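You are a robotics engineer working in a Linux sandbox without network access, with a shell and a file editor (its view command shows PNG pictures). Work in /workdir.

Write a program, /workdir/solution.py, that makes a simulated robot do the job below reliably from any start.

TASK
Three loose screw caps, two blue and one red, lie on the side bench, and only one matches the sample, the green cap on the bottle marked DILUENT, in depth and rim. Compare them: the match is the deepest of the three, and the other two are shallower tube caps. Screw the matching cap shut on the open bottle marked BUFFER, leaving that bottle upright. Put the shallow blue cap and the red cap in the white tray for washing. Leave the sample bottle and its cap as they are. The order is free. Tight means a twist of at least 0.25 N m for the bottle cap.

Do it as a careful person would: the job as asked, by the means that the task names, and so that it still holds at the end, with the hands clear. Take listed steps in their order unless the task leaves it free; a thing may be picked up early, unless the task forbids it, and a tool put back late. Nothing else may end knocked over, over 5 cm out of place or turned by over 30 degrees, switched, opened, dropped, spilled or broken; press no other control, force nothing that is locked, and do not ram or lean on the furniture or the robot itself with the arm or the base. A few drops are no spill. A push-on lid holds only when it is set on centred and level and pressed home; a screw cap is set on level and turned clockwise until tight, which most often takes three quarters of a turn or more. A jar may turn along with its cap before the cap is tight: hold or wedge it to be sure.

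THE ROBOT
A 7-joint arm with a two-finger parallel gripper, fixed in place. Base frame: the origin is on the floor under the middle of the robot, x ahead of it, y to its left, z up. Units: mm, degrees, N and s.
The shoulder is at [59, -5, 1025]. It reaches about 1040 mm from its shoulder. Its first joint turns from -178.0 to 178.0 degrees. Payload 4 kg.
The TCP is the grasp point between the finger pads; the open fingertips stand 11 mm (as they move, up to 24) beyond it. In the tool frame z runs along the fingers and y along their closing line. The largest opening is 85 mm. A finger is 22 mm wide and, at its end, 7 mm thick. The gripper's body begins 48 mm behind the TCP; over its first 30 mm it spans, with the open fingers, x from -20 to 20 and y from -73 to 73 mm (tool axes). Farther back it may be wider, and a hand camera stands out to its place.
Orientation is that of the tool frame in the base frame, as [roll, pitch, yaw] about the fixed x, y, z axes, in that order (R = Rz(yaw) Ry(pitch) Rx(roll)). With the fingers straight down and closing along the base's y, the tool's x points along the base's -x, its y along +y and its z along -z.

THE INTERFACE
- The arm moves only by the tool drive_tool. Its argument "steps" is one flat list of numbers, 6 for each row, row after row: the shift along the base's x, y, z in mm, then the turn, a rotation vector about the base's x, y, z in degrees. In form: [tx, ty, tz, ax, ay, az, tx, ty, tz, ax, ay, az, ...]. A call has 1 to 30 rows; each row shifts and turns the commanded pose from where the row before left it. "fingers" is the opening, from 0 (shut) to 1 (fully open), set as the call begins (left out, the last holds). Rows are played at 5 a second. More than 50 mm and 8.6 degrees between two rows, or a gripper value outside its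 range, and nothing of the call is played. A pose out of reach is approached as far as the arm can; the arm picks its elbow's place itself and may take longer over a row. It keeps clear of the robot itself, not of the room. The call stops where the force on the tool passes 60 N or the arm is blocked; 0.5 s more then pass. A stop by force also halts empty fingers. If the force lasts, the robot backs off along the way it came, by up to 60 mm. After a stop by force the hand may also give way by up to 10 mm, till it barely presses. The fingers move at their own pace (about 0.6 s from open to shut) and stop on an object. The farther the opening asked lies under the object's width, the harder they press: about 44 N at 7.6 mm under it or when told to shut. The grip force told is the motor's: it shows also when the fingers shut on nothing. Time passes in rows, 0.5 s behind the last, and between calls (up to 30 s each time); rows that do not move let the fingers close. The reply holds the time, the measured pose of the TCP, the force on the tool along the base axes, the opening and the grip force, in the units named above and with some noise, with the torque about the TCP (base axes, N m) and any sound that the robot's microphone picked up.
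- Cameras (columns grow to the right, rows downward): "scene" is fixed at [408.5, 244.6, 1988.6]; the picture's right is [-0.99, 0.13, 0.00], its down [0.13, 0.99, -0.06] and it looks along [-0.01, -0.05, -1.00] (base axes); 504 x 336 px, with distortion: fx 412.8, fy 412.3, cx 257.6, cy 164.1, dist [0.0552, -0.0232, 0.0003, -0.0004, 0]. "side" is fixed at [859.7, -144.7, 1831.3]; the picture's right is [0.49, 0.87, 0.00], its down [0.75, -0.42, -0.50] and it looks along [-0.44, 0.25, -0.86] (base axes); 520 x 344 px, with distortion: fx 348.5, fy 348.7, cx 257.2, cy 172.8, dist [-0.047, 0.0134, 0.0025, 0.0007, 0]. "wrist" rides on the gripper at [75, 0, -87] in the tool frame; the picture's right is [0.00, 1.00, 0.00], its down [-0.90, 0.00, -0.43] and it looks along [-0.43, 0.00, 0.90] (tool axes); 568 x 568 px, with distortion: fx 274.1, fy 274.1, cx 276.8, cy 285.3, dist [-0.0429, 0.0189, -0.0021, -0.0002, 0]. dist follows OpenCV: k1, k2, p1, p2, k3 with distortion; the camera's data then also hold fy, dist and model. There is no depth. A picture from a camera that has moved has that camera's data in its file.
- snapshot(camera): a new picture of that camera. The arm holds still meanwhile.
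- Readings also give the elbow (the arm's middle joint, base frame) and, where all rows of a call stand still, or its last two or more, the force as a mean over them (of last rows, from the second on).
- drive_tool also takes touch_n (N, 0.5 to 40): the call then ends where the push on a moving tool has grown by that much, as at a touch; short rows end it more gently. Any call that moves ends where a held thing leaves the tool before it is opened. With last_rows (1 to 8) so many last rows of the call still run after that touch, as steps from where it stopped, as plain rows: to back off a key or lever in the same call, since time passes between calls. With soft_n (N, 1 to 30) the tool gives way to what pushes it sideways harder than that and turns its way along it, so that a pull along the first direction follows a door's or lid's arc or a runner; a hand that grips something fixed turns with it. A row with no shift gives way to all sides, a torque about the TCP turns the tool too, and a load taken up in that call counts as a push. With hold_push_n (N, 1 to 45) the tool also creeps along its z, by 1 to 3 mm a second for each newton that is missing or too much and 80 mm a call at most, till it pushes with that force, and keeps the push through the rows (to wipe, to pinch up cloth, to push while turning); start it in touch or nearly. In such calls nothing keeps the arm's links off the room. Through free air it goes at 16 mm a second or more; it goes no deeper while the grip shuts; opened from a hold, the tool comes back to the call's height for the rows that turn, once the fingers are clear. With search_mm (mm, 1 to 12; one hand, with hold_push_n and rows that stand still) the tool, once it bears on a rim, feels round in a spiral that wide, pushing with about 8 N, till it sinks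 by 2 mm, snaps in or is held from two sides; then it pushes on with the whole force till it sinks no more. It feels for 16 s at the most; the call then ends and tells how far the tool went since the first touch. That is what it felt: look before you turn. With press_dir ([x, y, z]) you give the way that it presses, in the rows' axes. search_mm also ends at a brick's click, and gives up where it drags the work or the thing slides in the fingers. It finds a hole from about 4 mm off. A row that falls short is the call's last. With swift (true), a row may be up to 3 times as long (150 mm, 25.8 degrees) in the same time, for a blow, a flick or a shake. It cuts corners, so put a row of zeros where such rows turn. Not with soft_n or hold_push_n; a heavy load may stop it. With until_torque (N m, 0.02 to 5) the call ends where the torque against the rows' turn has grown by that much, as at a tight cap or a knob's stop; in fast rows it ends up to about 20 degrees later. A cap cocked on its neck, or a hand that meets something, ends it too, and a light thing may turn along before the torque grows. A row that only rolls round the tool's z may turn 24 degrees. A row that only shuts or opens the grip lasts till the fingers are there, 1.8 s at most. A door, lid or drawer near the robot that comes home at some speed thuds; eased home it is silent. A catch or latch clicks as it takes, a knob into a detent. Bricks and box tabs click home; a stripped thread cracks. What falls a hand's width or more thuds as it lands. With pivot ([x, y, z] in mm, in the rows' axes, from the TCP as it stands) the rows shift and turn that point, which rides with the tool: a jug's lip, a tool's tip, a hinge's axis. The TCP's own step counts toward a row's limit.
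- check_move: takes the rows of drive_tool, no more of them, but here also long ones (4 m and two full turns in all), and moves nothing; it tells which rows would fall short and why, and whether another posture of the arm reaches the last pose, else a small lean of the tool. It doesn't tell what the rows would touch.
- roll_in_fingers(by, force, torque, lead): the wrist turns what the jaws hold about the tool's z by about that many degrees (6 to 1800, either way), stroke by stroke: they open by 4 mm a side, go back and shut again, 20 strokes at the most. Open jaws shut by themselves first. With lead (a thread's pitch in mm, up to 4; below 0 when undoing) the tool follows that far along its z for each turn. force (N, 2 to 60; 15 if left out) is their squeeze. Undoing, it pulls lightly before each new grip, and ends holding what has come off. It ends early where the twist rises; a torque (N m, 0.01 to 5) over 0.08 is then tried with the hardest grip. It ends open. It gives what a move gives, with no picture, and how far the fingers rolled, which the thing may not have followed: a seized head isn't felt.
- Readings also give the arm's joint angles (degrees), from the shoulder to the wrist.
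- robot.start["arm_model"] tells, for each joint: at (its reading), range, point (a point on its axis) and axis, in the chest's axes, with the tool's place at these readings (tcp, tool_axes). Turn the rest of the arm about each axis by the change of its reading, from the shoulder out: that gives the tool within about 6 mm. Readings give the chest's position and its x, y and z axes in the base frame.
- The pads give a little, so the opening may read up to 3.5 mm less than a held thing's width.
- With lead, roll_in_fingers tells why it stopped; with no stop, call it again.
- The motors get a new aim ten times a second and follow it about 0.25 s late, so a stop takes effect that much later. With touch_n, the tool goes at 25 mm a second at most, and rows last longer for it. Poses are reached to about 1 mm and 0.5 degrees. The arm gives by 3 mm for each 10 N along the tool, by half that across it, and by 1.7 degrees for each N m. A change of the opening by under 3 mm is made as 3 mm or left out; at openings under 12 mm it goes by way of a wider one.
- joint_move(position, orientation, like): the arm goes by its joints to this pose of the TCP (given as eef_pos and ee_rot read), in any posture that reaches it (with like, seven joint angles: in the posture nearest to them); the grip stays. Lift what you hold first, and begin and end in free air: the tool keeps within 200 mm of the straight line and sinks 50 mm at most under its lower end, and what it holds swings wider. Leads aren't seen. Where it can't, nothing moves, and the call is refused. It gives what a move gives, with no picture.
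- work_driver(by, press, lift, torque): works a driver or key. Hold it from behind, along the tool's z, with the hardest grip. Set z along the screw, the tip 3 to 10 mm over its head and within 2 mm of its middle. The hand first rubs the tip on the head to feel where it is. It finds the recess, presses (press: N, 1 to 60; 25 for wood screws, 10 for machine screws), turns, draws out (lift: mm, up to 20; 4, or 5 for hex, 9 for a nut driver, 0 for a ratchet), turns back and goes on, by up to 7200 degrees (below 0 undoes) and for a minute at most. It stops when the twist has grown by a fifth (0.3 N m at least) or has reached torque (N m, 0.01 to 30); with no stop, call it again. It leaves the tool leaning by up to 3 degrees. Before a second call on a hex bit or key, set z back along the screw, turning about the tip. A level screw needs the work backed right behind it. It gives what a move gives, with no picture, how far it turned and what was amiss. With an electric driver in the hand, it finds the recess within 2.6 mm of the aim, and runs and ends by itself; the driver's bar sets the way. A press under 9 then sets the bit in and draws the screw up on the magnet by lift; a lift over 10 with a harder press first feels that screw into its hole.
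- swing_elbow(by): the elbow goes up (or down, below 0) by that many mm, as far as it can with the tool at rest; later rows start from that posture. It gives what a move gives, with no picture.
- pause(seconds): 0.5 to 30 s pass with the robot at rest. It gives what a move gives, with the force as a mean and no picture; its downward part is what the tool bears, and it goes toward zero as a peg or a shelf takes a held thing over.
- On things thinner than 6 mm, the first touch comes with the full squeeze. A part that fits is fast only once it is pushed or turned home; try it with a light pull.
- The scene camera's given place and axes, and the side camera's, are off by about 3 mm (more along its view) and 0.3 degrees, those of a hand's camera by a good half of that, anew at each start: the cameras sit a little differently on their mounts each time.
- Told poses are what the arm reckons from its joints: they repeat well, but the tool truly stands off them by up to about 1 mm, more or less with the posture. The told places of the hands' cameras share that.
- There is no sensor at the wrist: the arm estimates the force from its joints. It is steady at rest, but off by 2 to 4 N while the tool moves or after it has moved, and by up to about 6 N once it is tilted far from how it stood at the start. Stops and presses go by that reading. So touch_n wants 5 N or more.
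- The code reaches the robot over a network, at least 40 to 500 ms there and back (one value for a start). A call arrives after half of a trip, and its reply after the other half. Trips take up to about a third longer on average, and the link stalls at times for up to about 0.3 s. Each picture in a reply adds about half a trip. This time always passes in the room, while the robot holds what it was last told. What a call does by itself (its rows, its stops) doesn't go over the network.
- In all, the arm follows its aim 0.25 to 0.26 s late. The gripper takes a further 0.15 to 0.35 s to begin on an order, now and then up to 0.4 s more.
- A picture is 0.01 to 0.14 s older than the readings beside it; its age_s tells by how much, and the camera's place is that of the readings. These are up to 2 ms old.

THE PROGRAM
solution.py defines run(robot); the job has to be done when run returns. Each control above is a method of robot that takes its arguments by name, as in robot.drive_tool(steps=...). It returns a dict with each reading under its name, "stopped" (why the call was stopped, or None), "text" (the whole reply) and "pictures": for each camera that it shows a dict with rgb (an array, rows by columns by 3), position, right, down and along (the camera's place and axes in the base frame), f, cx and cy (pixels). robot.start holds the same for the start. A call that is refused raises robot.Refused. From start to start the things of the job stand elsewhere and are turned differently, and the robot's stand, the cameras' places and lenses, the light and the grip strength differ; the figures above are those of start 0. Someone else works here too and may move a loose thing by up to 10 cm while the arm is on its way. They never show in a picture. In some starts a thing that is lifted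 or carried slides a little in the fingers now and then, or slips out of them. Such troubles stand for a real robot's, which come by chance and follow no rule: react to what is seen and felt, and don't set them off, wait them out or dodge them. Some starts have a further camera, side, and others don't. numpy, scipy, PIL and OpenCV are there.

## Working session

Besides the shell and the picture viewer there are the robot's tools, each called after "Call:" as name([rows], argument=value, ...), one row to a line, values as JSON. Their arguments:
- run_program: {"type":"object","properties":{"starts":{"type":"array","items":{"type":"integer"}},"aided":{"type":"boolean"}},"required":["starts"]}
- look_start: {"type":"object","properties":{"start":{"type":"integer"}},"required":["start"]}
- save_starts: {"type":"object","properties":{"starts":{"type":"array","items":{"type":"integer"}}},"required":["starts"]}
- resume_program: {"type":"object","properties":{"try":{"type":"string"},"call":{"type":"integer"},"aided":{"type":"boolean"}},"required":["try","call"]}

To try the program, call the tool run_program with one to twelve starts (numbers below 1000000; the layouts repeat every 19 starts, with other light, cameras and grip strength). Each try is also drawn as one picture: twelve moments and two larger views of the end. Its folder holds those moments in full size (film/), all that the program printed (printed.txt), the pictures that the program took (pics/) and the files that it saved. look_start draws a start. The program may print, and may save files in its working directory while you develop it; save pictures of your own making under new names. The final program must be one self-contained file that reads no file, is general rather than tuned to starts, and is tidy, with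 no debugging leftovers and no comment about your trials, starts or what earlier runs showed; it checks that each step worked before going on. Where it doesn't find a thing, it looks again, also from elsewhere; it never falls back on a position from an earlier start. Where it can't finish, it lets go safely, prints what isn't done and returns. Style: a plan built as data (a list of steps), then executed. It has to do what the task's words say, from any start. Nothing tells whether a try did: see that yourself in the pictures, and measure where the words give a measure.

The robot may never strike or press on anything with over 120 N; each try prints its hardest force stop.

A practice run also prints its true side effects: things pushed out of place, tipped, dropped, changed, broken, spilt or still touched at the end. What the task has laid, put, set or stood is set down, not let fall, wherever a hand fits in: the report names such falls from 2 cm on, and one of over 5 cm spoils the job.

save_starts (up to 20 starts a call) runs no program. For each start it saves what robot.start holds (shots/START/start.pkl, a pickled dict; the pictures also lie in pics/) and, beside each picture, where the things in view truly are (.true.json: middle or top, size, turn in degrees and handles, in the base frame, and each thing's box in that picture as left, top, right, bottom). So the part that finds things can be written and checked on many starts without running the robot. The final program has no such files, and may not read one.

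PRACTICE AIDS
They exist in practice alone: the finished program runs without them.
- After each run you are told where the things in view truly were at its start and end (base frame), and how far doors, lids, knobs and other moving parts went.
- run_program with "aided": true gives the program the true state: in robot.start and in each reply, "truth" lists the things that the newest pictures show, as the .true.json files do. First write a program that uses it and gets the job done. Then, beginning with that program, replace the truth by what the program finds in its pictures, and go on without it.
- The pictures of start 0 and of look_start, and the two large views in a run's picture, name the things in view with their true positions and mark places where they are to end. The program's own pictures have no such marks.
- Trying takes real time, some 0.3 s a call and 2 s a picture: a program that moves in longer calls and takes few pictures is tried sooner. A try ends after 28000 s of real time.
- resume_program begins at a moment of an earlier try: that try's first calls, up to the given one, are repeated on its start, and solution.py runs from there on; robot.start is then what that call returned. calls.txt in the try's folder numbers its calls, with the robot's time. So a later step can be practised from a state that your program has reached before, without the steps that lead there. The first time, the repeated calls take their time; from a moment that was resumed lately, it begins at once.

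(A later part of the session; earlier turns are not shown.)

View /workdir/v/m1.png

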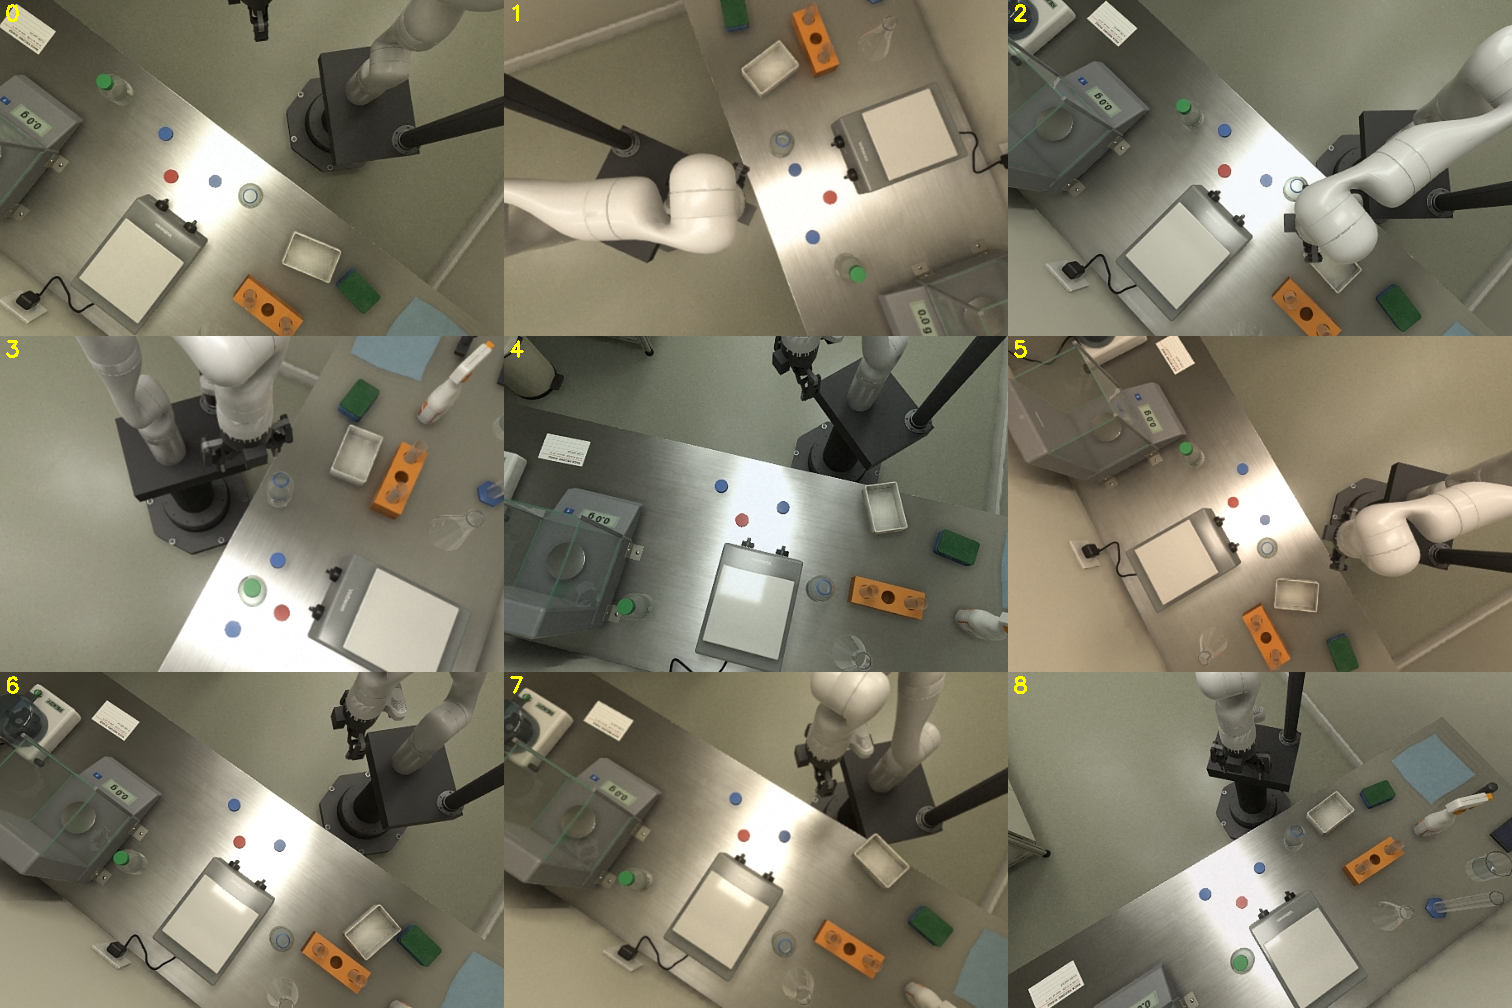

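View /workdir/v/m2.png

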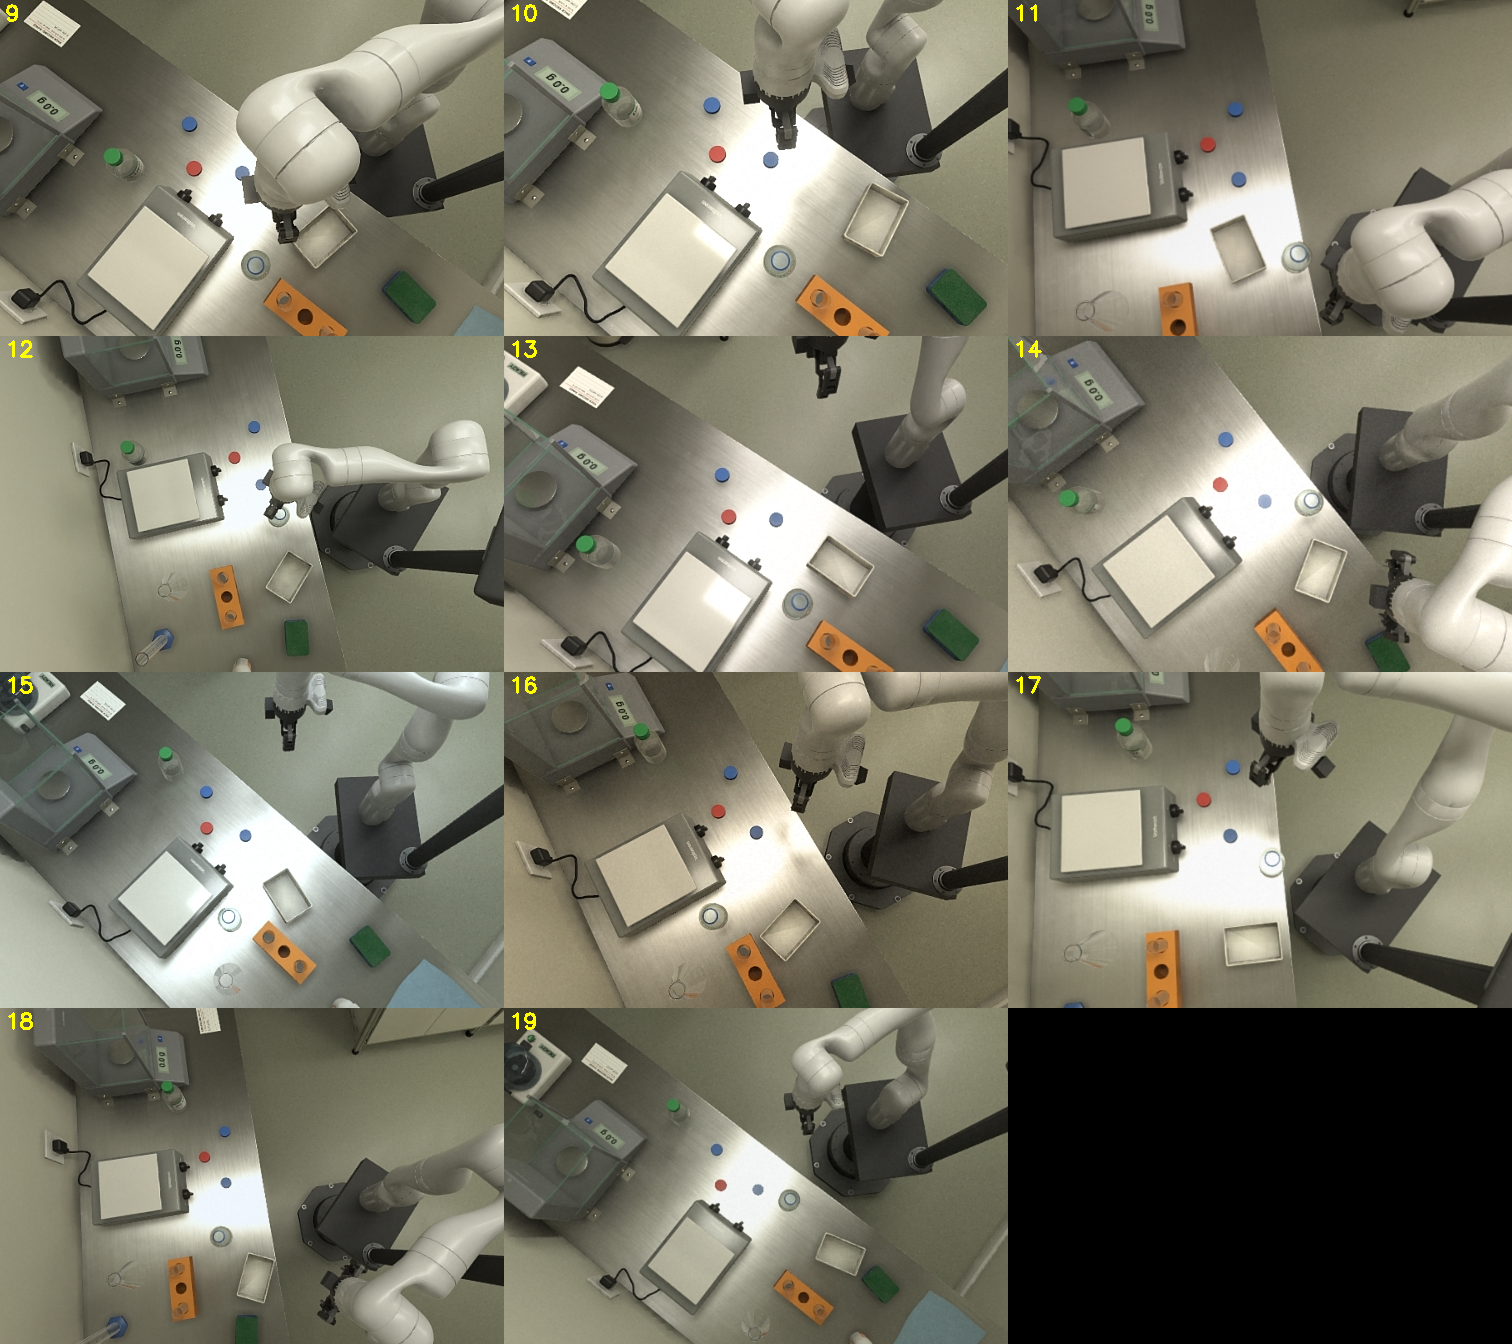

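```bash
cd /workdir; cat > summ.py <<'E'
import pickle,json,glob,sys,numpy as np
for i in map(int,sys.argv[1:]):
    s=pickle.load(open(f'shots/{i}/start.pkl','rb')); P=s['pictures']
    print('==',i,s['eef_pos'],s['ee_rot'],s['joint angles'],s['chest position'],[ (c[:2],P[c]['rgb'].shape[:2],round(P[c]['f'])) for c in P], P['scene']['position'])
    seen={}
    for f in glob.glob(f'shots/{i}/pics/*.true.json'):
        for t in json.load(open(f))['things']:
            if 'size' not in t: print('   ??',t); continue
            seen.setdefault((t['name'],tuple(t['centre'])),[t,[]])[1].append(f.split('_')[-1][:2])
    print('   ',' | '.join(f"{k[0][:4]} {[int(x) for x in k[1]]} {int(seen[k][0]['yaw'])}" for k in sorted(seen)))
    sz={(k[0][:4],tuple(seen[k][0]['size'])) for k in seen}
    if sz-{('bott',(35,35,16)),('tall',(36,36,12)),('buff',(62,62,133)),('dilu',(62,62,133)),('reag',(128,86,42))}: print('   SIZES',sz)
E
python3 summ.py $(seq 0 19)
```

```text
== 0 [362.0, -100.1, 1171.7] [180.0, -0.1, -179.9] [-11.1, 0.7, 7.6, 82.8, -0.1, 96.6, -161.1] [0.0, -0.0, 1024.6] [('sc', (336, 504), 413), ('wr', (568, 568), 274), ('si', (344, 520), 348)] [ 408.5  244.6 1988.6]
    bott [516, 219, 908] -135 | bott [729, -43, 1028] -31 | buff [428, 267, 966] -29 | dilu [729, -43, 966] -31 | reag [298, 442, 921] -30 | tall [629, 78, 906] -135 | tall [629, 191, 906] -135
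== 1 [344.7, 150.6, 1208.0] [-180.0, 0.0, -180.0] [27.1, 2.2, -0.5, 74.5, 0.0, 103.3, 152.4] [-0.1, 0.0, 1024.8] [('sc', (336, 504), 394), ('wr', (568, 568), 274), ('si', (344, 520), 443)] [ 398.8  179.1 1945.5]
   ?? {'name': 'stirrer plate stir dial', 'centre': [579.0, 331.0, 950.0], 'handles': [[580.0, 332.0, 949.0]], 'moves': 'turns', 'axis': [0.7, 0.7, -0.15], 'pivot': [586.0, 339.0, 948.0], 'now': 0.0, 'shut_open': [0.0, 180.0]}
   ?? {'name': 'stirrer plate heat dial', 'centre': [515.0, 395.0, 950.0], 'handles': [[516.0, 396.0, 949.0]], 'moves': 'turns', 'axis': [-0.7, -0.7, 0.15], 'pivot': [523.0, 402.0, 948.0], 'now': 270.0, 'shut_open': [270.0, 0.0], 'box': [422, 319, 449, 345]}
   ?? {'name': 'stirrer plate stir dial', 'centre': [579.0, 331.0, 950.0], 'handles': [[580.0, 332.0, 949.0]], 'moves': 'turns', 'axis': [0.7, 0.7, -0.15], 'pivot': [586.0, 339.0, 948.0], 'now': 0.0, 'shut_open': [0.0, 180.0], 'box': [310, 247, 327, 267]}
   ?? {'name': 'stirrer plate heat dial', 'centre': [515.0, 395.0, 950.0], 'handles': [[516.0, 396.0, 949.0]], 'moves': 'turns', 'axis': [-0.7, -0.7, 0.15], 'pivot': [523.0, 402.0, 948.0], 'now': 270.0, 'shut_open': [270.0, 0.0], 'box': [332, 216, 349, 234]}
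   ?? {'name': 'stirrer plate stir dial', 'centre': [579.0, 331.0, 950.0], 'handles': [[580.0, 332.0, 949.0]], 'moves': 'turns', 'axis': [0.7, 0.7, -0.15], 'pivot': [586.0, 339.0, 948.0], 'now': 0.0, 'shut_open': [0.0, 180.0], 'box': [339, 168, 354, 181]}
   ?? {'name': 'stirrer plate heat dial', 'centre': [515.0, 395.0, 950.0], 'handles': [[516.0, 396.0, 949.0]], 'moves': 'turns', 'axis': [-0.7, -0.7, 0.15], 'pivot': [523.0, 402.0, 948.0], 'now': 270.0, 'shut_open': [270.0, 0.0], 'box': [327, 135, 341, 148]}
    bott [445, 290, 908] -135 | bott [665, 119, 1028] 33 | buff [385, 332, 966] 111 | dilu [665, 119, 966] 33 | reag [275, 507, 921] 62 | tall [559, 148, 906] -135 | tall [559, 262, 906] -135
== 2 [397.2, 231.1, 1143.9] [180.0, 0.0, 180.0] [25.9, 13.6, -11.4, 73.2, 2.6, 93.5, 143.2] [-0.1, 0.1, 1024.9] [('sc', (336, 504), 376), ('wr', (568, 568), 274), ('si', (344, 520), 443)] [ 480.8  237.7 1913.9]
   ?? {'name': 'stirrer plate heat dial', 'centre': [550.0, 218.0, 950.0], 'handles': [[551.0, 219.0, 949.0]], 'moves': 'turns', 'axis': [-0.7, -0.7, 0.15], 'pivot': [558.0, 226.0, 948.0], 'now': 270.0, 'shut_open': [270.0, 0.0], 'box': [256, 335, 281, 365]}
   ?? {'name': 'stirrer plate stir dial', 'centre': [614.0, 155.0, 950.0], 'handles': [[615.0, 156.0, 949.0]], 'moves': 'turns', 'axis': [0.7, 0.7, -0.15], 'pivot': [622.0, 162.0, 948.0], 'now': 0.0, 'shut_open': [0.0, 180.0], 'box': [210, 372, 236, 400]}
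   ?? {'name': 'sponge', 'centre': [155.0, 438.0, 916.0], 'corners': [[206.0, 419.0, 903.0], [154.0, 492.0, 903.0], [105.0, 458.0, 917.0], [157.0, 385.0, 929.0]], 'top_z': 932.0, 'box': [469, -17, 531, 18]}
   ?? {'name': 'stirrer plate heat dial', 'centre': [550.0, 218.0, 950.0], 'handles': [[551.0, 219.0, 949.0]], 'moves': 'turns', 'axis': [-0.7, -0.7, 0.15], 'pivot': [558.0, 226.0, 948.0], 'now': 270.0, 'shut_open': [270.0, 0.0], 'box': [325, 184, 341, 199]}
   ?? {'name': 'stirrer plate stir dial', 'centre': [614.0, 155.0, 950.0], 'handles': [[615.0, 156.0, 949.0]], 'moves': 'turns', 'axis': [0.7, 0.7, -0.15], 'pivot': [622.0, 162.0, 948.0], 'now': 0.0, 'shut_open': [0.0, 180.0], 'box': [346, 207, 363, 224]}
   ?? {'name': 'sponge', 'centre': [155.0, 438.0, 916.0], 'corners': [[206.0, 419.0, 903.0], [154.0, 492.0, 903.0], [105.0, 458.0, 917.0], [157.0, 385.0, 929.0]], 'top_z': 932.0, 'box': [207, 117, 233, 142]}
   ?? {'name': 'stirrer plate heat dial', 'centre': [550.0, 218.0, 950.0], 'handles': [[551.0, 219.0, 949.0]], 'moves': 'turns', 'axis': [-0.7, -0.7, 0.15], 'pivot': [558.0, 226.0, 948.0], 'now': 270.0, 'shut_open': [270.0, 0.0], 'box': [224, 214, 238, 228]}
   ?? {'name': 'stirrer plate stir dial', 'centre': [614.0, 155.0, 950.0], 'handles': [[615.0, 156.0, 949.0]], 'moves': 'turns', 'axis': [0.7, 0.7, -0.15], 'pivot': [622.0, 162.0, 948.0], 'now': 0.0, 'shut_open': [0.0, 180.0], 'box': [199, 190, 213, 203]}
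   ?? {'name': 'sponge', 'centre': [155.0, 438.0, 916.0], 'corners': [[206.0, 419.0, 903.0], [154.0, 492.0, 903.0], [105.0, 458.0, 917.0], [157.0, 385.0, 929.0]], 'top_z': 932.0, 'box': [367, 284, 414, 332]}
    benc [233, 615, 1012] -65 | bott [481, 113, 908] -135 | bott [681, -59, 1028] -101 | buff [407, 141, 966] -108 | coni [537, 509, 972] -45 | dilu [681, -59, 966] -101 | reag [319, 326, 921] 132 | stir [682, 286, 950] -45 | tall [350, 484, 959] -135 | tall [428, 407, 959] -135 | tall [594, -28, 906] -135 | tall [594, 85, 906] -135 | tall [389, 446, 925] -135
   SIZES {('reag', (128.0, 86.0, 42.0)), ('tall', (29.0, 28.0, 112.0)), ('tall', (36.0, 36.0, 12.0)), ('buff', (62.0, 62.0, 133.0)), ('tall', (64.0, 170.0, 50.0)), ('coni', (84.0, 84.0, 145.0)), ('bott', (35.0, 35.0, 16.0)), ('benc', (99.0, 52.0, 225.0)), ('stir', (200.0, 271.0, 100.0)), ('dilu', (62.0, 62.0, 133.0))}
== 3 [338.8, 164.2, 1216.5] [180.0, 0.0, -180.0] [30.2, 2.7, -0.1, 72.4, 0.0, 104.9, 149.8] [-0.0, -0.1, 1024.9] [('sc', (336, 504), 422), ('wr', (568, 568), 274), ('si', (344, 520), 443)] [ 609.7   97.5 1883. ]
   ?? {'name': 'stirrer plate heat dial', 'centre': [550.0, 289.0, 950.0], 'handles': [[551.0, 290.0, 949.0]], 'moves': 'turns', 'axis': [-0.7, -0.7, 0.15], 'pivot': [558.0, 296.0, 948.0], 'now': 270.0, 'shut_open': [270.0, 0.0], 'box': [342, 338, 365, 363]}
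   ?? {'name': 'stirrer plate stir dial', 'centre': [614.0, 225.0, 950.0], 'handles': [[615.0, 226.0, 949.0]], 'moves': 'turns', 'axis': [0.7, 0.7, -0.15], 'pivot': [621.0, 233.0, 948.0], 'now': 0.0, 'shut_open': [0.0, 180.0], 'box': [303, 368, 323, 391]}
   ?? {'name': 'stirrer plate heat dial', 'centre': [550.0, 289.0, 950.0], 'handles': [[551.0, 290.0, 949.0]], 'moves': 'turns', 'axis': [-0.7, -0.7, 0.15], 'pivot': [558.0, 296.0, 948.0], 'now': 270.0, 'shut_open': [270.0, 0.0], 'box': [169, 184, 181, 197]}
   ?? {'name': 'stirrer plate stir dial', 'centre': [614.0, 225.0, 950.0], 'handles': [[615.0, 226.0, 949.0]], 'moves': 'turns', 'axis': [0.7, 0.7, -0.15], 'pivot': [621.0, 233.0, 948.0], 'now': 0.0, 'shut_open': [0.0, 180.0], 'box': [155, 164, 167, 176]}
   ?? {'name': 'stirrer plate heat dial', 'centre': [550.0, 289.0, 950.0], 'handles': [[551.0, 290.0, 949.0]], 'moves': 'turns', 'axis': [-0.7, -0.7, 0.15], 'pivot': [558.0, 296.0, 948.0], 'now': 270.0, 'shut_open': [270.0, 0.0], 'box': [325, 230, 342, 247]}
   ?? {'name': 'stirrer plate stir dial', 'centre': [614.0, 225.0, 950.0], 'handles': [[615.0, 226.0, 949.0]], 'moves': 'turns', 'axis': [0.7, 0.7, -0.15], 'pivot': [621.0, 233.0, 948.0], 'now': 0.0, 'shut_open': [0.0, 180.0], 'box': [308, 268, 325, 285]}
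    bott [481, 184, 908] -135 | bott [533, 108, 1028] -5 | buff [331, 236, 966] 114 | dilu [533, 108, 966] -5 | reag [298, 445, 921] -41 | tall [428, 477, 959] -135 | tall [594, 43, 906] -135 | tall [594, 156, 906] -135
   SIZES {('reag', (128.0, 86.0, 42.0)), ('tall', (29.0, 28.0, 112.0)), ('tall', (36.0, 36.0, 12.0)), ('buff', (62.0, 62.0, 133.0)), ('bott', (35.0, 35.0, 16.0)), ('dilu', (62.0, 62.0, 133.0))}
== 4 [375.0, 21.7, 1144.6] [-179.8, 0.0, -179.9] [108.0, -24.6, 71.9, 89.8, 23.7, 97.7, 145.7] [-0.0, -0.1, 1024.8] [('sc', (336, 504), 384), ('wr', (568, 568), 274), ('si', (344, 520), 416)] [ 695.6  405.6 1930.3]
   ?? {'name': 'stirrer plate stir dial', 'centre': [649.0, 261.0, 950.0], 'handles': [[650.0, 262.0, 949.0]], 'moves': 'turns', 'axis': [0.7, 0.7, -0.15], 'pivot': [657.0, 268.0, 948.0], 'now': 0.0, 'shut_open': [0.0, 180.0]}
   ?? {'name': 'stirrer plate heat dial', 'centre': [586.0, 324.0, 950.0], 'handles': [[587.0, 325.0, 949.0]], 'moves': 'turns', 'axis': [-0.7, -0.7, 0.15], 'pivot': [593.0, 332.0, 948.0], 'now': 270.0, 'shut_open': [270.0, 0.0], 'box': [475, 367, 506, 396]}
   ?? {'name': 'stirrer plate stir dial', 'centre': [649.0, 261.0, 950.0], 'handles': [[650.0, 262.0, 949.0]], 'moves': 'turns', 'axis': [0.7, 0.7, -0.15], 'pivot': [657.0, 268.0, 948.0], 'now': 0.0, 'shut_open': [0.0, 180.0], 'box': [276, 220, 291, 236]}
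   ?? {'name': 'stirrer plate heat dial', 'centre': [586.0, 324.0, 950.0], 'handles': [[587.0, 325.0, 949.0]], 'moves': 'turns', 'axis': [-0.7, -0.7, 0.15], 'pivot': [593.0, 332.0, 948.0], 'now': 270.0, 'shut_open': [270.0, 0.0], 'box': [269, 189, 282, 203]}
   ?? {'name': 'stirrer plate stir dial', 'centre': [649.0, 261.0, 950.0], 'handles': [[650.0, 262.0, 949.0]], 'moves': 'turns', 'axis': [0.7, 0.7, -0.15], 'pivot': [657.0, 268.0, 948.0], 'now': 0.0, 'shut_open': [0.0, 180.0], 'box': [237, 201, 250, 213]}
   ?? {'name': 'stirrer plate heat dial', 'centre': [586.0, 324.0, 950.0], 'handles': [[587.0, 325.0, 949.0]], 'moves': 'turns', 'axis': [-0.7, -0.7, 0.15], 'pivot': [593.0, 332.0, 948.0], 'now': 270.0, 'shut_open': [270.0, 0.0], 'box': [272, 209, 285, 221]}
    bott [516, 219, 908] -135 | buff [555, 449, 966] 104 | dilu [958, 253, 966] 154 | reag [289, 363, 921] -113 | tall [629, 78, 906] -135 | tall [629, 191, 906] -135
== 5 [399.3, 228.5, 1144.1] [-179.9, 0.1, 180.0] [25.2, 13.6, -11.8, 73.2, 2.8, 93.5, 143.5] [-0.0, -0.2, 1024.8] [('sc', (336, 504), 319), ('wr', (568, 568), 274), ('si', (344, 520), 443)] [ 568.2  272.  1931.7]
   ?? {'name': 'stirrer plate heat dial', 'centre': [656.0, 324.0, 950.0], 'handles': [[657.0, 325.0, 949.0]], 'moves': 'turns', 'axis': [-0.7, -0.7, 0.15], 'pivot': [664.0, 332.0, 948.0], 'now': 270.0, 'shut_open': [270.0, 0.0], 'box': [331, 393, 356, 422]}
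   ?? {'name': 'stirrer plate stir dial', 'centre': [720.0, 261.0, 950.0], 'handles': [[721.0, 262.0, 949.0]], 'moves': 'turns', 'axis': [0.7, 0.7, -0.15], 'pivot': [728.0, 268.0, 948.0], 'now': 0.0, 'shut_open': [0.0, 180.0], 'box': [288, 422, 309, 449]}
   ?? {'name': 'sponge', 'centre': [262.0, 545.0, 916.0], 'corners': [[312.0, 525.0, 903.0], [260.0, 598.0, 903.0], [211.0, 564.0, 917.0], [263.0, 491.0, 929.0]], 'top_z': 932.0, 'box': [534, 59, 576, 145]}
   ?? {'name': 'stirrer plate heat dial', 'centre': [656.0, 324.0, 950.0], 'handles': [[657.0, 325.0, 949.0]], 'moves': 'turns', 'axis': [-0.7, -0.7, 0.15], 'pivot': [664.0, 332.0, 948.0], 'now': 270.0, 'shut_open': [270.0, 0.0], 'box': [295, 166, 306, 177]}
   ?? {'name': 'stirrer plate stir dial', 'centre': [720.0, 261.0, 950.0], 'handles': [[721.0, 262.0, 949.0]], 'moves': 'turns', 'axis': [0.7, 0.7, -0.15], 'pivot': [728.0, 268.0, 948.0], 'now': 0.0, 'shut_open': [0.0, 180.0], 'box': [303, 189, 315, 200]}
   ?? {'name': 'sponge', 'centre': [262.0, 545.0, 916.0], 'corners': [[312.0, 525.0, 903.0], [260.0, 598.0, 903.0], [211.0, 564.0, 917.0], [263.0, 491.0, 929.0]], 'top_z': 932.0, 'box': [224, 83, 242, 106]}
   ?? {'name': 'stirrer plate heat dial', 'centre': [656.0, 324.0, 950.0], 'handles': [[657.0, 325.0, 949.0]], 'moves': 'turns', 'axis': [-0.7, -0.7, 0.15], 'pivot': [664.0, 332.0, 948.0], 'now': 270.0, 'shut_open': [270.0, 0.0], 'box': [220, 205, 231, 217]}
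   ?? {'name': 'stirrer plate stir dial', 'centre': [720.0, 261.0, 950.0], 'handles': [[721.0, 262.0, 949.0]], 'moves': 'turns', 'axis': [0.7, 0.7, -0.15], 'pivot': [728.0, 268.0, 948.0], 'now': 0.0, 'shut_open': [0.0, 180.0], 'box': [206, 180, 217, 191]}
   ?? {'name': 'sponge', 'centre': [262.0, 545.0, 916.0], 'corners': [[312.0, 525.0, 903.0], [260.0, 598.0, 903.0], [211.0, 564.0, 917.0], [263.0, 491.0, 929.0]], 'top_z': 932.0, 'box': [318, 297, 351, 338]}
    bott [587, 219, 908] -135 | buff [558, 301, 966] 18 | dilu [858, 86, 966] -104 | reag [437, 414, 921] -170 | tall [456, 591, 959] -135 | tall [534, 513, 959] -135 | tall [700, 78, 906] -135 | tall [700, 191, 906] -135 | tall [495, 552, 925] -135
   SIZES {('reag', (128.0, 86.0, 42.0)), ('tall', (29.0, 28.0, 112.0)), ('tall', (36.0, 36.0, 12.0)), ('buff', (62.0, 62.0, 133.0)), ('tall', (64.0, 170.0, 50.0)), ('bott', (35.0, 35.0, 16.0)), ('dilu', (62.0, 62.0, 133.0))}
== 6 [371.9, 60.0, 1144.1] [179.9, 0.1, 180.0] [-60.3, 18.5, -94.7, 86.6, 18.5, 94.6, 146.9] [0.1, 0.0, 1024.6] [('sc', (336, 504), 369), ('wr', (568, 568), 274), ('si', (344, 520), 396)] [ 639.4  428.4 1959.1]
   ?? {'name': 'stirrer plate heat dial', 'centre': [621.0, 360.0, 950.0], 'handles': [[622.0, 361.0, 949.0]], 'moves': 'turns', 'axis': [-0.7, -0.7, 0.15], 'pivot': [629.0, 367.0, 948.0], 'now': 270.0, 'shut_open': [270.0, 0.0], 'box': [469, 387, 498, 413]}
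   ?? {'name': 'stirrer plate stir dial', 'centre': [685.0, 296.0, 950.0], 'handles': [[686.0, 297.0, 949.0]], 'moves': 'turns', 'axis': [0.7, 0.7, -0.15], 'pivot': [692.0, 303.0, 948.0], 'now': 0.0, 'shut_open': [0.0, 180.0]}
   ?? {'name': 'stirrer plate heat dial', 'centre': [621.0, 360.0, 950.0], 'handles': [[622.0, 361.0, 949.0]], 'moves': 'turns', 'axis': [-0.7, -0.7, 0.15], 'pivot': [629.0, 367.0, 948.0], 'now': 270.0, 'shut_open': [270.0, 0.0], 'box': [209, 158, 222, 171]}
   ?? {'name': 'stirrer plate stir dial', 'centre': [685.0, 296.0, 950.0], 'handles': [[686.0, 297.0, 949.0]], 'moves': 'turns', 'axis': [0.7, 0.7, -0.15], 'pivot': [692.0, 303.0, 948.0], 'now': 0.0, 'shut_open': [0.0, 180.0], 'box': [225, 139, 238, 153]}
   ?? {'name': 'stirrer plate heat dial', 'centre': [621.0, 360.0, 950.0], 'handles': [[622.0, 361.0, 949.0]], 'moves': 'turns', 'axis': [-0.7, -0.7, 0.15], 'pivot': [629.0, 367.0, 948.0], 'now': 270.0, 'shut_open': [270.0, 0.0], 'box': [254, 207, 267, 218]}
   ?? {'name': 'stirrer plate stir dial', 'centre': [685.0, 296.0, 950.0], 'handles': [[686.0, 297.0, 949.0]], 'moves': 'turns', 'axis': [0.7, 0.7, -0.15], 'pivot': [692.0, 303.0, 948.0], 'now': 0.0, 'shut_open': [0.0, 180.0], 'box': [228, 187, 240, 199]}
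    bott [551, 255, 908] -135 | buff [591, 508, 966] -147 | dilu [963, 246, 966] 16 | reag [347, 527, 921] -150 | tall [665, 113, 906] -135 | tall [665, 226, 906] -135
== 7 [371.4, 62.6, 1169.3] [-180.0, 0.1, 180.0] [117.6, -25.0, 71.5, 84.8, 24.3, 102.4, 137.7] [0.1, -0.0, 1024.8] [('sc', (336, 504), 363), ('wr', (568, 568), 274), ('si', (344, 520), 375)] [ 549.   324.2 1930.4]
   ?? {'name': 'stirrer plate heat dial', 'centre': [515.0, 254.0, 950.0], 'handles': [[516.0, 255.0, 949.0]], 'moves': 'turns', 'axis': [-0.7, -0.7, 0.15], 'pivot': [522.0, 261.0, 948.0], 'now': 270.0, 'shut_open': [270.0, 0.0], 'box': [402, 318, 431, 346]}
   ?? {'name': 'stirrer plate stir dial', 'centre': [579.0, 190.0, 950.0], 'handles': [[580.0, 191.0, 949.0]], 'moves': 'turns', 'axis': [0.7, 0.7, -0.15], 'pivot': [586.0, 197.0, 948.0], 'now': 0.0, 'shut_open': [0.0, 180.0], 'box': [352, 354, 374, 381]}
   ?? {'name': 'stirrer plate heat dial', 'centre': [515.0, 254.0, 950.0], 'handles': [[516.0, 255.0, 949.0]], 'moves': 'turns', 'axis': [-0.7, -0.7, 0.15], 'pivot': [522.0, 261.0, 948.0], 'now': 270.0, 'shut_open': [270.0, 0.0], 'box': [217, 164, 229, 177]}
< truncated lines 64-113 >
..., 62.0, 133.0))}
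== 13 [376.5, -2.1, 1213.2] [180.0, 0.1, -179.9] [108.9, -23.8, 72.3, 75.8, 24.2, 110.0, 150.7] [0.1, 0.0, 1024.8] [('sc', (336, 504), 406), ('wr', (568, 568), 274), ('si', (344, 520), 443)] [ 566.5  449.2 1867.6]
   ?? {'name': 'stirrer plate stir dial', 'centre': [614.0, 225.0, 950.0], 'handles': [[615.0, 226.0, 949.0]], 'moves': 'turns', 'axis': [0.7, 0.7, -0.15], 'pivot': [621.0, 233.0, 948.0], 'now': 0.0, 'shut_open': [0.0, 180.0]}
   ?? {'name': 'stirrer plate heat dial', 'centre': [550.0, 289.0, 950.0], 'handles': [[551.0, 290.0, 949.0]], 'moves': 'turns', 'axis': [-0.7, -0.7, 0.15], 'pivot': [558.0, 296.0, 948.0], 'now': 270.0, 'shut_open': [270.0, 0.0], 'box': [451, 318, 478, 343]}
   ?? {'name': 'stirrer plate stir dial', 'centre': [614.0, 225.0, 950.0], 'handles': [[615.0, 226.0, 949.0]], 'moves': 'turns', 'axis': [0.7, 0.7, -0.15], 'pivot': [621.0, 233.0, 948.0], 'now': 0.0, 'shut_open': [0.0, 180.0], 'box': [215, 168, 226, 180]}
   ?? {'name': 'stirrer plate heat dial', 'centre': [550.0, 289.0, 950.0], 'handles': [[551.0, 290.0, 949.0]], 'moves': 'turns', 'axis': [-0.7, -0.7, 0.15], 'pivot': [558.0, 296.0, 948.0], 'now': 270.0, 'shut_open': [270.0, 0.0], 'box': [213, 191, 224, 203]}
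   ?? {'name': 'stirrer plate stir dial', 'centre': [614.0, 225.0, 950.0], 'handles': [[615.0, 226.0, 949.0]], 'moves': 'turns', 'axis': [0.7, 0.7, -0.15], 'pivot': [621.0, 233.0, 948.0], 'now': 0.0, 'shut_open': [0.0, 180.0], 'box': [211, 199, 225, 213]}
   ?? {'name': 'stirrer plate heat dial', 'centre': [550.0, 289.0, 950.0], 'handles': [[551.0, 290.0, 949.0]], 'moves': 'turns', 'axis': [-0.7, -0.7, 0.15], 'pivot': [558.0, 296.0, 948.0], 'now': 270.0, 'shut_open': [270.0, 0.0], 'box': [243, 221, 258, 236]}
    bott [481, 184, 908] -135 | buff [476, 393, 966] -22 | dilu [891, 200, 966] 73 | reag [358, 323, 921] 133 | tall [594, 43, 906] -135 | tall [594, 156, 906] -135
== 14 [170.6, 335.3, 1168.2] [-179.9, 0.0, -179.9] [72.0, 5.6, 0.6, 78.2, -0.1, 96.3, 108.6] [-0.0, 0.1, 1024.7] [('sc', (336, 504), 426), ('wr', (568, 568), 274), ('si', (344, 520), 430)] [ 398.5  252.5 1949.1]
   ?? {'name': 'sponge', 'centre': [85.0, 509.0, 916.0], 'corners': [[135.0, 490.0, 903.0], [84.0, 563.0, 903.0], [35.0, 529.0, 917.0], [86.0, 455.0, 929.0]], 'top_z': 932.0, 'box': [379, 87, 490, 195]}
   ?? {'name': 'stirrer plate heat dial', 'centre': [480.0, 289.0, 950.0], 'handles': [[481.0, 290.0, 949.0]], 'moves': 'turns', 'axis': [-0.7, -0.7, 0.15], 'pivot': [487.0, 296.0, 948.0], 'now': 270.0, 'shut_open': [270.0, 0.0], 'box': [240, 404, 259, 430]}
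   ?? {'name': 'bench cleaner bottle trigger', 'centre': [150.0, 714.0, 1080.0], 'handles': [[147.0, 720.0, 1075.0]], 'moves': 'turns', 'axis': [-0.91, -0.42, 0.0], 'pivot': [151.0, 710.0, 1103.0], 'now': -0.0, 'shut_open': [0.0, 20.0]}
   ?? {'name': 'stirrer plate stir dial', 'centre': [543.0, 225.0, 950.0], 'handles': [[544.0, 226.0, 949.0]], 'moves': 'turns', 'axis': [0.7, 0.7, -0.15], 'pivot': [551.0, 233.0, 948.0], 'now': 0.0, 'shut_open': [0.0, 180.0], 'box': [204, 429, 224, 453]}
   ?? {'name': 'sponge', 'centre': [85.0, 509.0, 916.0], 'corners': [[135.0, 490.0, 903.0], [84.0, 563.0, 903.0], [35.0, 529.0, 917.0], [86.0, 455.0, 929.0]], 'top_z': 932.0, 'box': [267, 109, 297, 136]}
   ?? {'name': 'stirrer plate heat dial', 'centre': [480.0, 289.0, 950.0], 'handles': [[481.0, 290.0, 949.0]], 'moves': 'turns', 'axis': [-0.7, -0.7, 0.15], 'pivot': [487.0, 296.0, 948.0], 'now': 270.0, 'shut_open': [270.0, 0.0], 'box': [283, 204, 297, 221]}
   ?? {'name': 'bench cleaner bottle trigger', 'centre': [150.0, 714.0, 1080.0], 'handles': [[147.0, 720.0, 1075.0]], 'moves': 'turns', 'axis': [-0.91, -0.42, 0.0], 'pivot': [151.0, 710.0, 1103.0], 'now': -0.0, 'shut_open': [0.0, 20.0], 'box': [353, 64, 357, 76]}
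   ?? {'name': 'stirrer plate stir dial', 'centre': [543.0, 225.0, 950.0], 'handles': [[544.0, 226.0, 949.0]], 'moves': 'turns', 'axis': [0.7, 0.7, -0.15], 'pivot': [551.0, 233.0, 948.0], 'now': 0.0, 'shut_open': [0.0, 180.0], 'box': [272, 232, 288, 250]}
   ?? {'name': 'sponge', 'centre': [85.0, 509.0, 916.0], 'corners': [[135.0, 490.0, 903.0], [84.0, 563.0, 903.0], [35.0, 529.0, 917.0], [86.0, 455.0, 929.0]], 'top_z': 932.0, 'box': [357, 293, 403, 337]}
   ?? {'name': 'stirrer plate heat dial', 'centre': [480.0, 289.0, 950.0], 'handles': [[481.0, 290.0, 949.0]], 'moves': 'turns', 'axis': [-0.7, -0.7, 0.15], 'pivot': [487.0, 296.0, 948.0], 'now': 270.0, 'shut_open': [270.0, 0.0], 'box': [214, 199, 229, 213]}
   ?? {'name': 'bench cleaner bottle trigger', 'centre': [150.0, 714.0, 1080.0], 'handles': [[147.0, 720.0, 1075.0]], 'moves': 'turns', 'axis': [-0.91, -0.42, 0.0], 'pivot': [151.0, 710.0, 1103.0], 'now': -0.0, 'shut_open': [0.0, 20.0]}
   ?? {'name': 'stirrer plate stir dial', 'centre': [543.0, 225.0, 950.0], 'handles': [[544.0, 226.0, 949.0]], 'moves': 'turns', 'axis': [0.7, 0.7, -0.15], 'pivot': [551.0, 233.0, 948.0], 'now': 0.0, 'shut_open': [0.0, 180.0], 'box': [190, 169, 205, 183]}
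    benc [163, 686, 1012] -65 | bott [410, 184, 908] -135 | buff [308, 177, 966] -120 | coni [467, 580, 972] -45 | dilu [826, 233, 966] 179 | reag [261, 332, 921] 76 | tall [279, 555, 959] -135 | tall [357, 477, 959] -135 | tall [523, 42, 906] -135 | tall [523, 156, 906] -135 | tall [318, 516, 925] -135
   SIZES {('reag', (128.0, 86.0, 42.0)), ('tall', (29.0, 28.0, 112.0)), ('tall', (36.0, 36.0, 12.0)), ('buff', (62.0, 62.0, 133.0)), ('tall', (64.0, 170.0, 50.0)), ('coni', (84.0, 84.0, 145.0)), ('bott', (35.0, 35.0, 16.0)), ('benc', (99.0, 52.0, 225.0)), ('dilu', (62.0, 62.0, 133.0))}
== 15 [370.3, -68.4, 1189.9] [179.9, 0.0, -180.0] [1.6, 0.7, 14.7, 79.4, -0.2, 99.9, -167.0] [-0.0, 0.1, 1024.8] [('sc', (336, 504), 457), ('wr', (568, 568), 274), ('si', (344, 520), 443)] [ 465.4  480.9 2187.4]
   ?? {'name': 'stirrer plate stir dial', 'centre': [614.0, 155.0, 950.0], 'handles': [[615.0, 156.0, 949.0]], 'moves': 'turns', 'axis': [0.7, 0.7, -0.15], 'pivot': [622.0, 162.0, 948.0], 'now': 0.0, 'shut_open': [0.0, 180.0]}
   ?? {'name': 'stirrer plate heat dial', 'centre': [550.0, 218.0, 950.0], 'handles': [[551.0, 219.0, 949.0]], 'moves': 'turns', 'axis': [-0.7, -0.7, 0.15], 'pivot': [558.0, 226.0, 948.0], 'now': 270.0, 'shut_open': [270.0, 0.0], 'box': [457, 331, 485, 358]}
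   ?? {'name': 'stirrer plate stir dial', 'centre': [614.0, 155.0, 950.0], 'handles': [[615.0, 156.0, 949.0]], 'moves': 'turns', 'axis': [0.7, 0.7, -0.15], 'pivot': [622.0, 162.0, 948.0], 'now': 0.0, 'shut_open': [0.0, 180.0], 'box': [275, 226, 286, 239]}
   ?? {'name': 'stirrer plate heat dial', 'centre': [550.0, 218.0, 950.0], 'handles': [[551.0, 219.0, 949.0]], 'moves': 'turns', 'axis': [-0.7, -0.7, 0.15], 'pivot': [558.0, 226.0, 948.0], 'now': 270.0, 'shut_open': [270.0, 0.0], 'box': [287, 202, 298, 215]}
   ?? {'name': 'stirrer plate stir dial', 'centre': [614.0, 155.0, 950.0], 'handles': [[615.0, 156.0, 949.0]], 'moves': 'turns', 'axis': [0.7, 0.7, -0.15], 'pivot': [622.0, 162.0, 948.0], 'now': 0.0, 'shut_open': [0.0, 180.0], 'box': [192, 170, 204, 182]}
   ?? {'name': 'stirrer plate heat dial', 'centre': [550.0, 218.0, 950.0], 'handles': [[551.0, 219.0, 949.0]], 'moves': 'turns', 'axis': [-0.7, -0.7, 0.15], 'pivot': [558.0, 226.0, 948.0], 'now': 270.0, 'shut_open': [270.0, 0.0], 'box': [214, 192, 227, 203]}
    bott [481, 113, 908] -135 | bott [693, -97, 1028] 31 | buff [529, 356, 966] 105 | dilu [693, -97, 966] 31 | reag [372, 294, 921] 120 | tall [594, -28, 906] -135 | tall [594, 85, 906] -135
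== 16 [433.1, 154.6, 1172.9] [180.0, 0.0, -180.0] [-3.5, 16.1, -37.8, 67.6, 9.9, 99.4, 148.4] [-0.2, 0.0, 1024.9] [('sc', (336, 504), 390), ('wr', (568, 568), 274), ('si', (344, 520), 443)] [ 445.2  440.5 1902.8]
   ?? {'name': 'stirrer plate heat dial', 'centre': [586.0, 324.0, 950.0], 'handles': [[587.0, 325.0, 949.0]], 'moves': 'turns', 'axis': [-0.7, -0.7, 0.15], 'pivot': [593.0, 332.0, 948.0], 'now': 270.0, 'shut_open': [270.0, 0.0], 'box': [387, 323, 414, 341]}
   ?? {'name': 'stirrer plate stir dial', 'centre': [649.0, 261.0, 950.0], 'handles': [[650.0, 262.0, 949.0]], 'moves': 'turns', 'axis': [0.7, 0.7, -0.15], 'pivot': [657.0, 268.0, 948.0], 'now': 0.0, 'shut_open': [0.0, 180.0], 'box': [337, 358, 362, 385]}
   ?? {'name': 'stirrer plate heat dial', 'centre': [586.0, 324.0, 950.0], 'handles': [[587.0, 325.0, 949.0]], 'moves': 'turns', 'axis': [-0.7, -0.7, 0.15], 'pivot': [593.0, 332.0, 948.0], 'now': 270.0, 'shut_open': [270.0, 0.0], 'box': [288, 174, 299, 185]}
   ?? {'name': 'stirrer plate stir dial', 'centre': [649.0, 261.0, 950.0], 'handles': [[650.0, 262.0, 949.0]], 'moves': 'turns', 'axis': [0.7, 0.7, -0.15], 'pivot': [657.0, 268.0, 948.0], 'now': 0.0, 'shut_open': [0.0, 180.0], 'box': [297, 196, 308, 208]}
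   ?? {'name': 'stirrer plate heat dial', 'centre': [586.0, 324.0, 950.0], 'handles': [[587.0, 325.0, 949.0]], 'moves': 'turns', 'axis': [-0.7, -0.7, 0.15], 'pivot': [593.0, 332.0, 948.0], 'now': 270.0, 'shut_open': [270.0, 0.0], 'box': [207, 183, 221, 197]}
   ?? {'name': 'stirrer plate stir dial', 'centre': [649.0, 261.0, 950.0], 'handles': [[650.0, 262.0, 949.0]], 'moves': 'turns', 'axis': [0.7, 0.7, -0.15], 'pivot': [657.0, 268.0, 948.0], 'now': 0.0, 'shut_open': [0.0, 180.0], 'box': [190, 152, 204, 166]}
    bott [516, 219, 908] -135 | bott [845, 79, 1028] 83 | buff [555, 455, 966] -64 | dilu [845, 79, 966] 83 | reag [370, 433, 921] 62 | stir [717, 392, 950] -45 | tall [463, 513, 959] -135 | tall [629, 78, 906] -135 | tall [629, 191, 906] -135
   SIZES {('reag', (128.0, 86.0, 42.0)), ('tall', (29.0, 28.0, 112.0)), ('tall', (36.0, 36.0, 12.0)), ('buff', (62.0, 62.0, 133.0)), ('bott', (35.0, 35.0, 16.0)), ('stir', (200.0, 271.0, 100.0)), ('dilu', (62.0, 62.0, 133.0))}
== 17 [373.0, 47.9, 1188.2] [-180.0, 0.0, -179.9] [117.0, -25.7, 70.7, 81.1, 25.2, 106.3, 139.3] [-0.1, 0.1, 1024.6] [('sc', (336, 504), 403), ('wr', (568, 568), 274), ('si', (344, 520), 443)] [ 208.9  290.  1884.9]
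   ?? {'name': 'stirrer plate stir dial', 'centre': [543.0, 225.0, 950.0], 'handles': [[544.0, 226.0, 949.0]], 'moves': 'turns', 'axis': [0.7, 0.7, -0.15], 'pivot': [551.0, 233.0, 948.0], 'now': 0.0, 'shut_open': [0.0, 180.0], 'box': [396, 330, 413, 343]}
   ?? {'name': 'stirrer plate heat dial', 'centre': [480.0, 289.0, 950.0], 'handles': [[481.0, 290.0, 949.0]], 'moves': 'turns', 'axis': [-0.7, -0.7, 0.15], 'pivot': [487.0, 296.0, 948.0], 'now': 270.0, 'shut_open': [270.0, 0.0], 'box': [438, 289, 468, 316]}
   ?? {'name': 'stirrer plate stir dial', 'centre': [543.0, 225.0, 950.0], 'handles': [[544.0, 226.0, 949.0]], 'moves': 'turns', 'axis': [0.7, 0.7, -0.15], 'pivot': [551.0, 233.0, 948.0], 'now': 0.0, 'shut_open': [0.0, 180.0], 'box': [180, 164, 191, 175]}
   ?? {'name': 'stirrer plate heat dial', 'centre': [480.0, 289.0, 950.0], 'handles': [[481.0, 290.0, 949.0]], 'moves': 'turns', 'axis': [-0.7, -0.7, 0.15], 'pivot': [487.0, 296.0, 948.0], 'now': 270.0, 'shut_open': [270.0, 0.0], 'box': [181, 187, 193, 200]}
   ?? {'name': 'stirrer plate stir dial', 'centre': [543.0, 225.0, 950.0], 'handles': [[544.0, 226.0, 949.0]], 'moves': 'turns', 'axis': [0.7, 0.7, -0.15], 'pivot': [551.0, 233.0, 948.0], 'now': 0.0, 'shut_open': [0.0, 180.0], 'box': [161, 132, 176, 146]}
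   ?? {'name': 'stirrer plate heat dial', 'centre': [480.0, 289.0, 950.0], 'handles': [[481.0, 290.0, 949.0]], 'moves': 'turns', 'axis': [-0.7, -0.7, 0.15], 'pivot': [487.0, 296.0, 948.0], 'now': 270.0, 'shut_open': [270.0, 0.0], 'box': [163, 168, 178, 183]}
    bott [410, 184, 908] -135 | bott [740, 159, 1028] 175 | buff [284, 175, 966] -129 | dilu [740, 159, 966] 175 | reag [201, 343, 921] 46 | tall [523, 43, 906] -135 | tall [523, 156, 906] -135
== 18 [110.0, 359.7, 1144.3] [-180.0, 0.0, -179.9] [80.0, 6.7, -2.2, 81.3, 0.2, 92.0, 98.0] [0.1, -0.1, 1024.8] [('sc', (336, 504), 310), ('wr', (568, 568), 274), ('si', (344, 520), 371)] [ 322.   389.6 1923.2]
   ?? {'name': 'sponge', 'centre': [191.0, 615.0, 916.0], 'corners': [[241.0, 596.0, 903.0], [190.0, 669.0, 903.0], [141.0, 635.0, 917.0], [192.0, 561.0, 929.0]], 'top_z': 932.0, 'box': [425, 248, 523, 328]}
   ?? {'name': 'sponge', 'centre': [191.0, 615.0, 916.0], 'corners': [[241.0, 596.0, 903.0], [190.0, 669.0, 903.0], [141.0, 635.0, 917.0], [192.0, 561.0, 929.0]], 'top_z': 932.0, 'box': [209, 81, 230, 107]}
   ?? {'name': 'sponge', 'centre': [191.0, 615.0, 916.0], 'corners': [[241.0, 596.0, 903.0], [190.0, 669.0, 903.0], [141.0, 635.0, 917.0], [192.0, 561.0, 929.0]], 'top_z': 932.0, 'box': [235, 307, 258, 338]}
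    buff [418, 436, 966] -36 | dilu [825, 165, 966] -62 | reag [262, 470, 921] 111 | tall [385, 661, 959] -135 | tall [629, 149, 906] -135 | tall [629, 262, 906] -135
   SIZES {('reag', (128.0, 86.0, 42.0)), ('tall', (29.0, 28.0, 112.0)), ('tall', (36.0, 36.0, 12.0)), ('buff', (62.0, 62.0, 133.0)), ('dilu', (62.0, 62.0, 133.0))}
== 19 [373.0, 49.5, 1144.0] [-180.0, 0.0, 180.0] [-61.7, 19.8, -96.1, 86.7, 19.7, 95.2, 147.1] [0.0, -0.0, 1024.8] [('sc', (336, 504), 457), ('wr', (568, 568), 274), ('si', (344, 520), 361)] [ 512.7  349.7 2314.7]
   ?? {'name': 'stirrer plate heat dial', 'centre': [586.0, 324.0, 950.0], 'handles': [[587.0, 325.0, 949.0]], 'moves': 'turns', 'axis': [-0.7, -0.7, 0.15], 'pivot': [593.0, 332.0, 948.0], 'now': 270.0, 'shut_open': [270.0, 0.0], 'box': [458, 367, 488, 396]}
   ?? {'name': 'stirrer plate stir dial', 'centre': [649.0, 261.0, 950.0], 'handles': [[650.0, 262.0, 949.0]], 'moves': 'turns', 'axis': [0.7, 0.7, -0.15], 'pivot': [657.0, 268.0, 948.0], 'now': 0.0, 'shut_open': [0.0, 180.0]}
   ?? {'name': 'stirrer plate heat dial', 'centre': [586.0, 324.0, 950.0], 'handles': [[587.0, 325.0, 949.0]], 'moves': 'turns', 'axis': [-0.7, -0.7, 0.15], 'pivot': [593.0, 332.0, 948.0], 'now': 270.0, 'shut_open': [270.0, 0.0], 'box': [170, 164, 182, 175]}
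   ?? {'name': 'stirrer plate stir dial', 'centre': [649.0, 261.0, 950.0], 'handles': [[650.0, 262.0, 949.0]], 'moves': 'turns', 'axis': [0.7, 0.7, -0.15], 'pivot': [657.0, 268.0, 948.0], 'now': 0.0, 'shut_open': [0.0, 180.0], 'box': [176, 140, 187, 152]}
   ?? {'name': 'stirrer plate heat dial', 'centre': [586.0, 324.0, 950.0], 'handles': [[587.0, 325.0, 949.0]], 'moves': 'turns', 'axis': [-0.7, -0.7, 0.15], 'pivot': [593.0, 332.0, 948.0], 'now': 270.0, 'shut_open': [270.0, 0.0], 'box': [228, 213, 240, 224]}
   ?? {'name': 'stirrer plate stir dial', 'centre': [649.0, 261.0, 950.0], 'handles': [[650.0, 262.0, 949.0]], 'moves': 'turns', 'axis': [0.7, 0.7, -0.15], 'pivot': [657.0, 268.0, 948.0], 'now': 0.0, 'shut_open': [0.0, 180.0], 'box': [205, 195, 216, 206]}
    bott [516, 219, 908] -135 | bott [729, -43, 1028] -31 | buff [428, 267, 966] -29 | dilu [729, -43, 966] -31 | reag [298, 442, 921] -30 | tall [629, 78, 906] -135 | tall [629, 191, 906] -135
```

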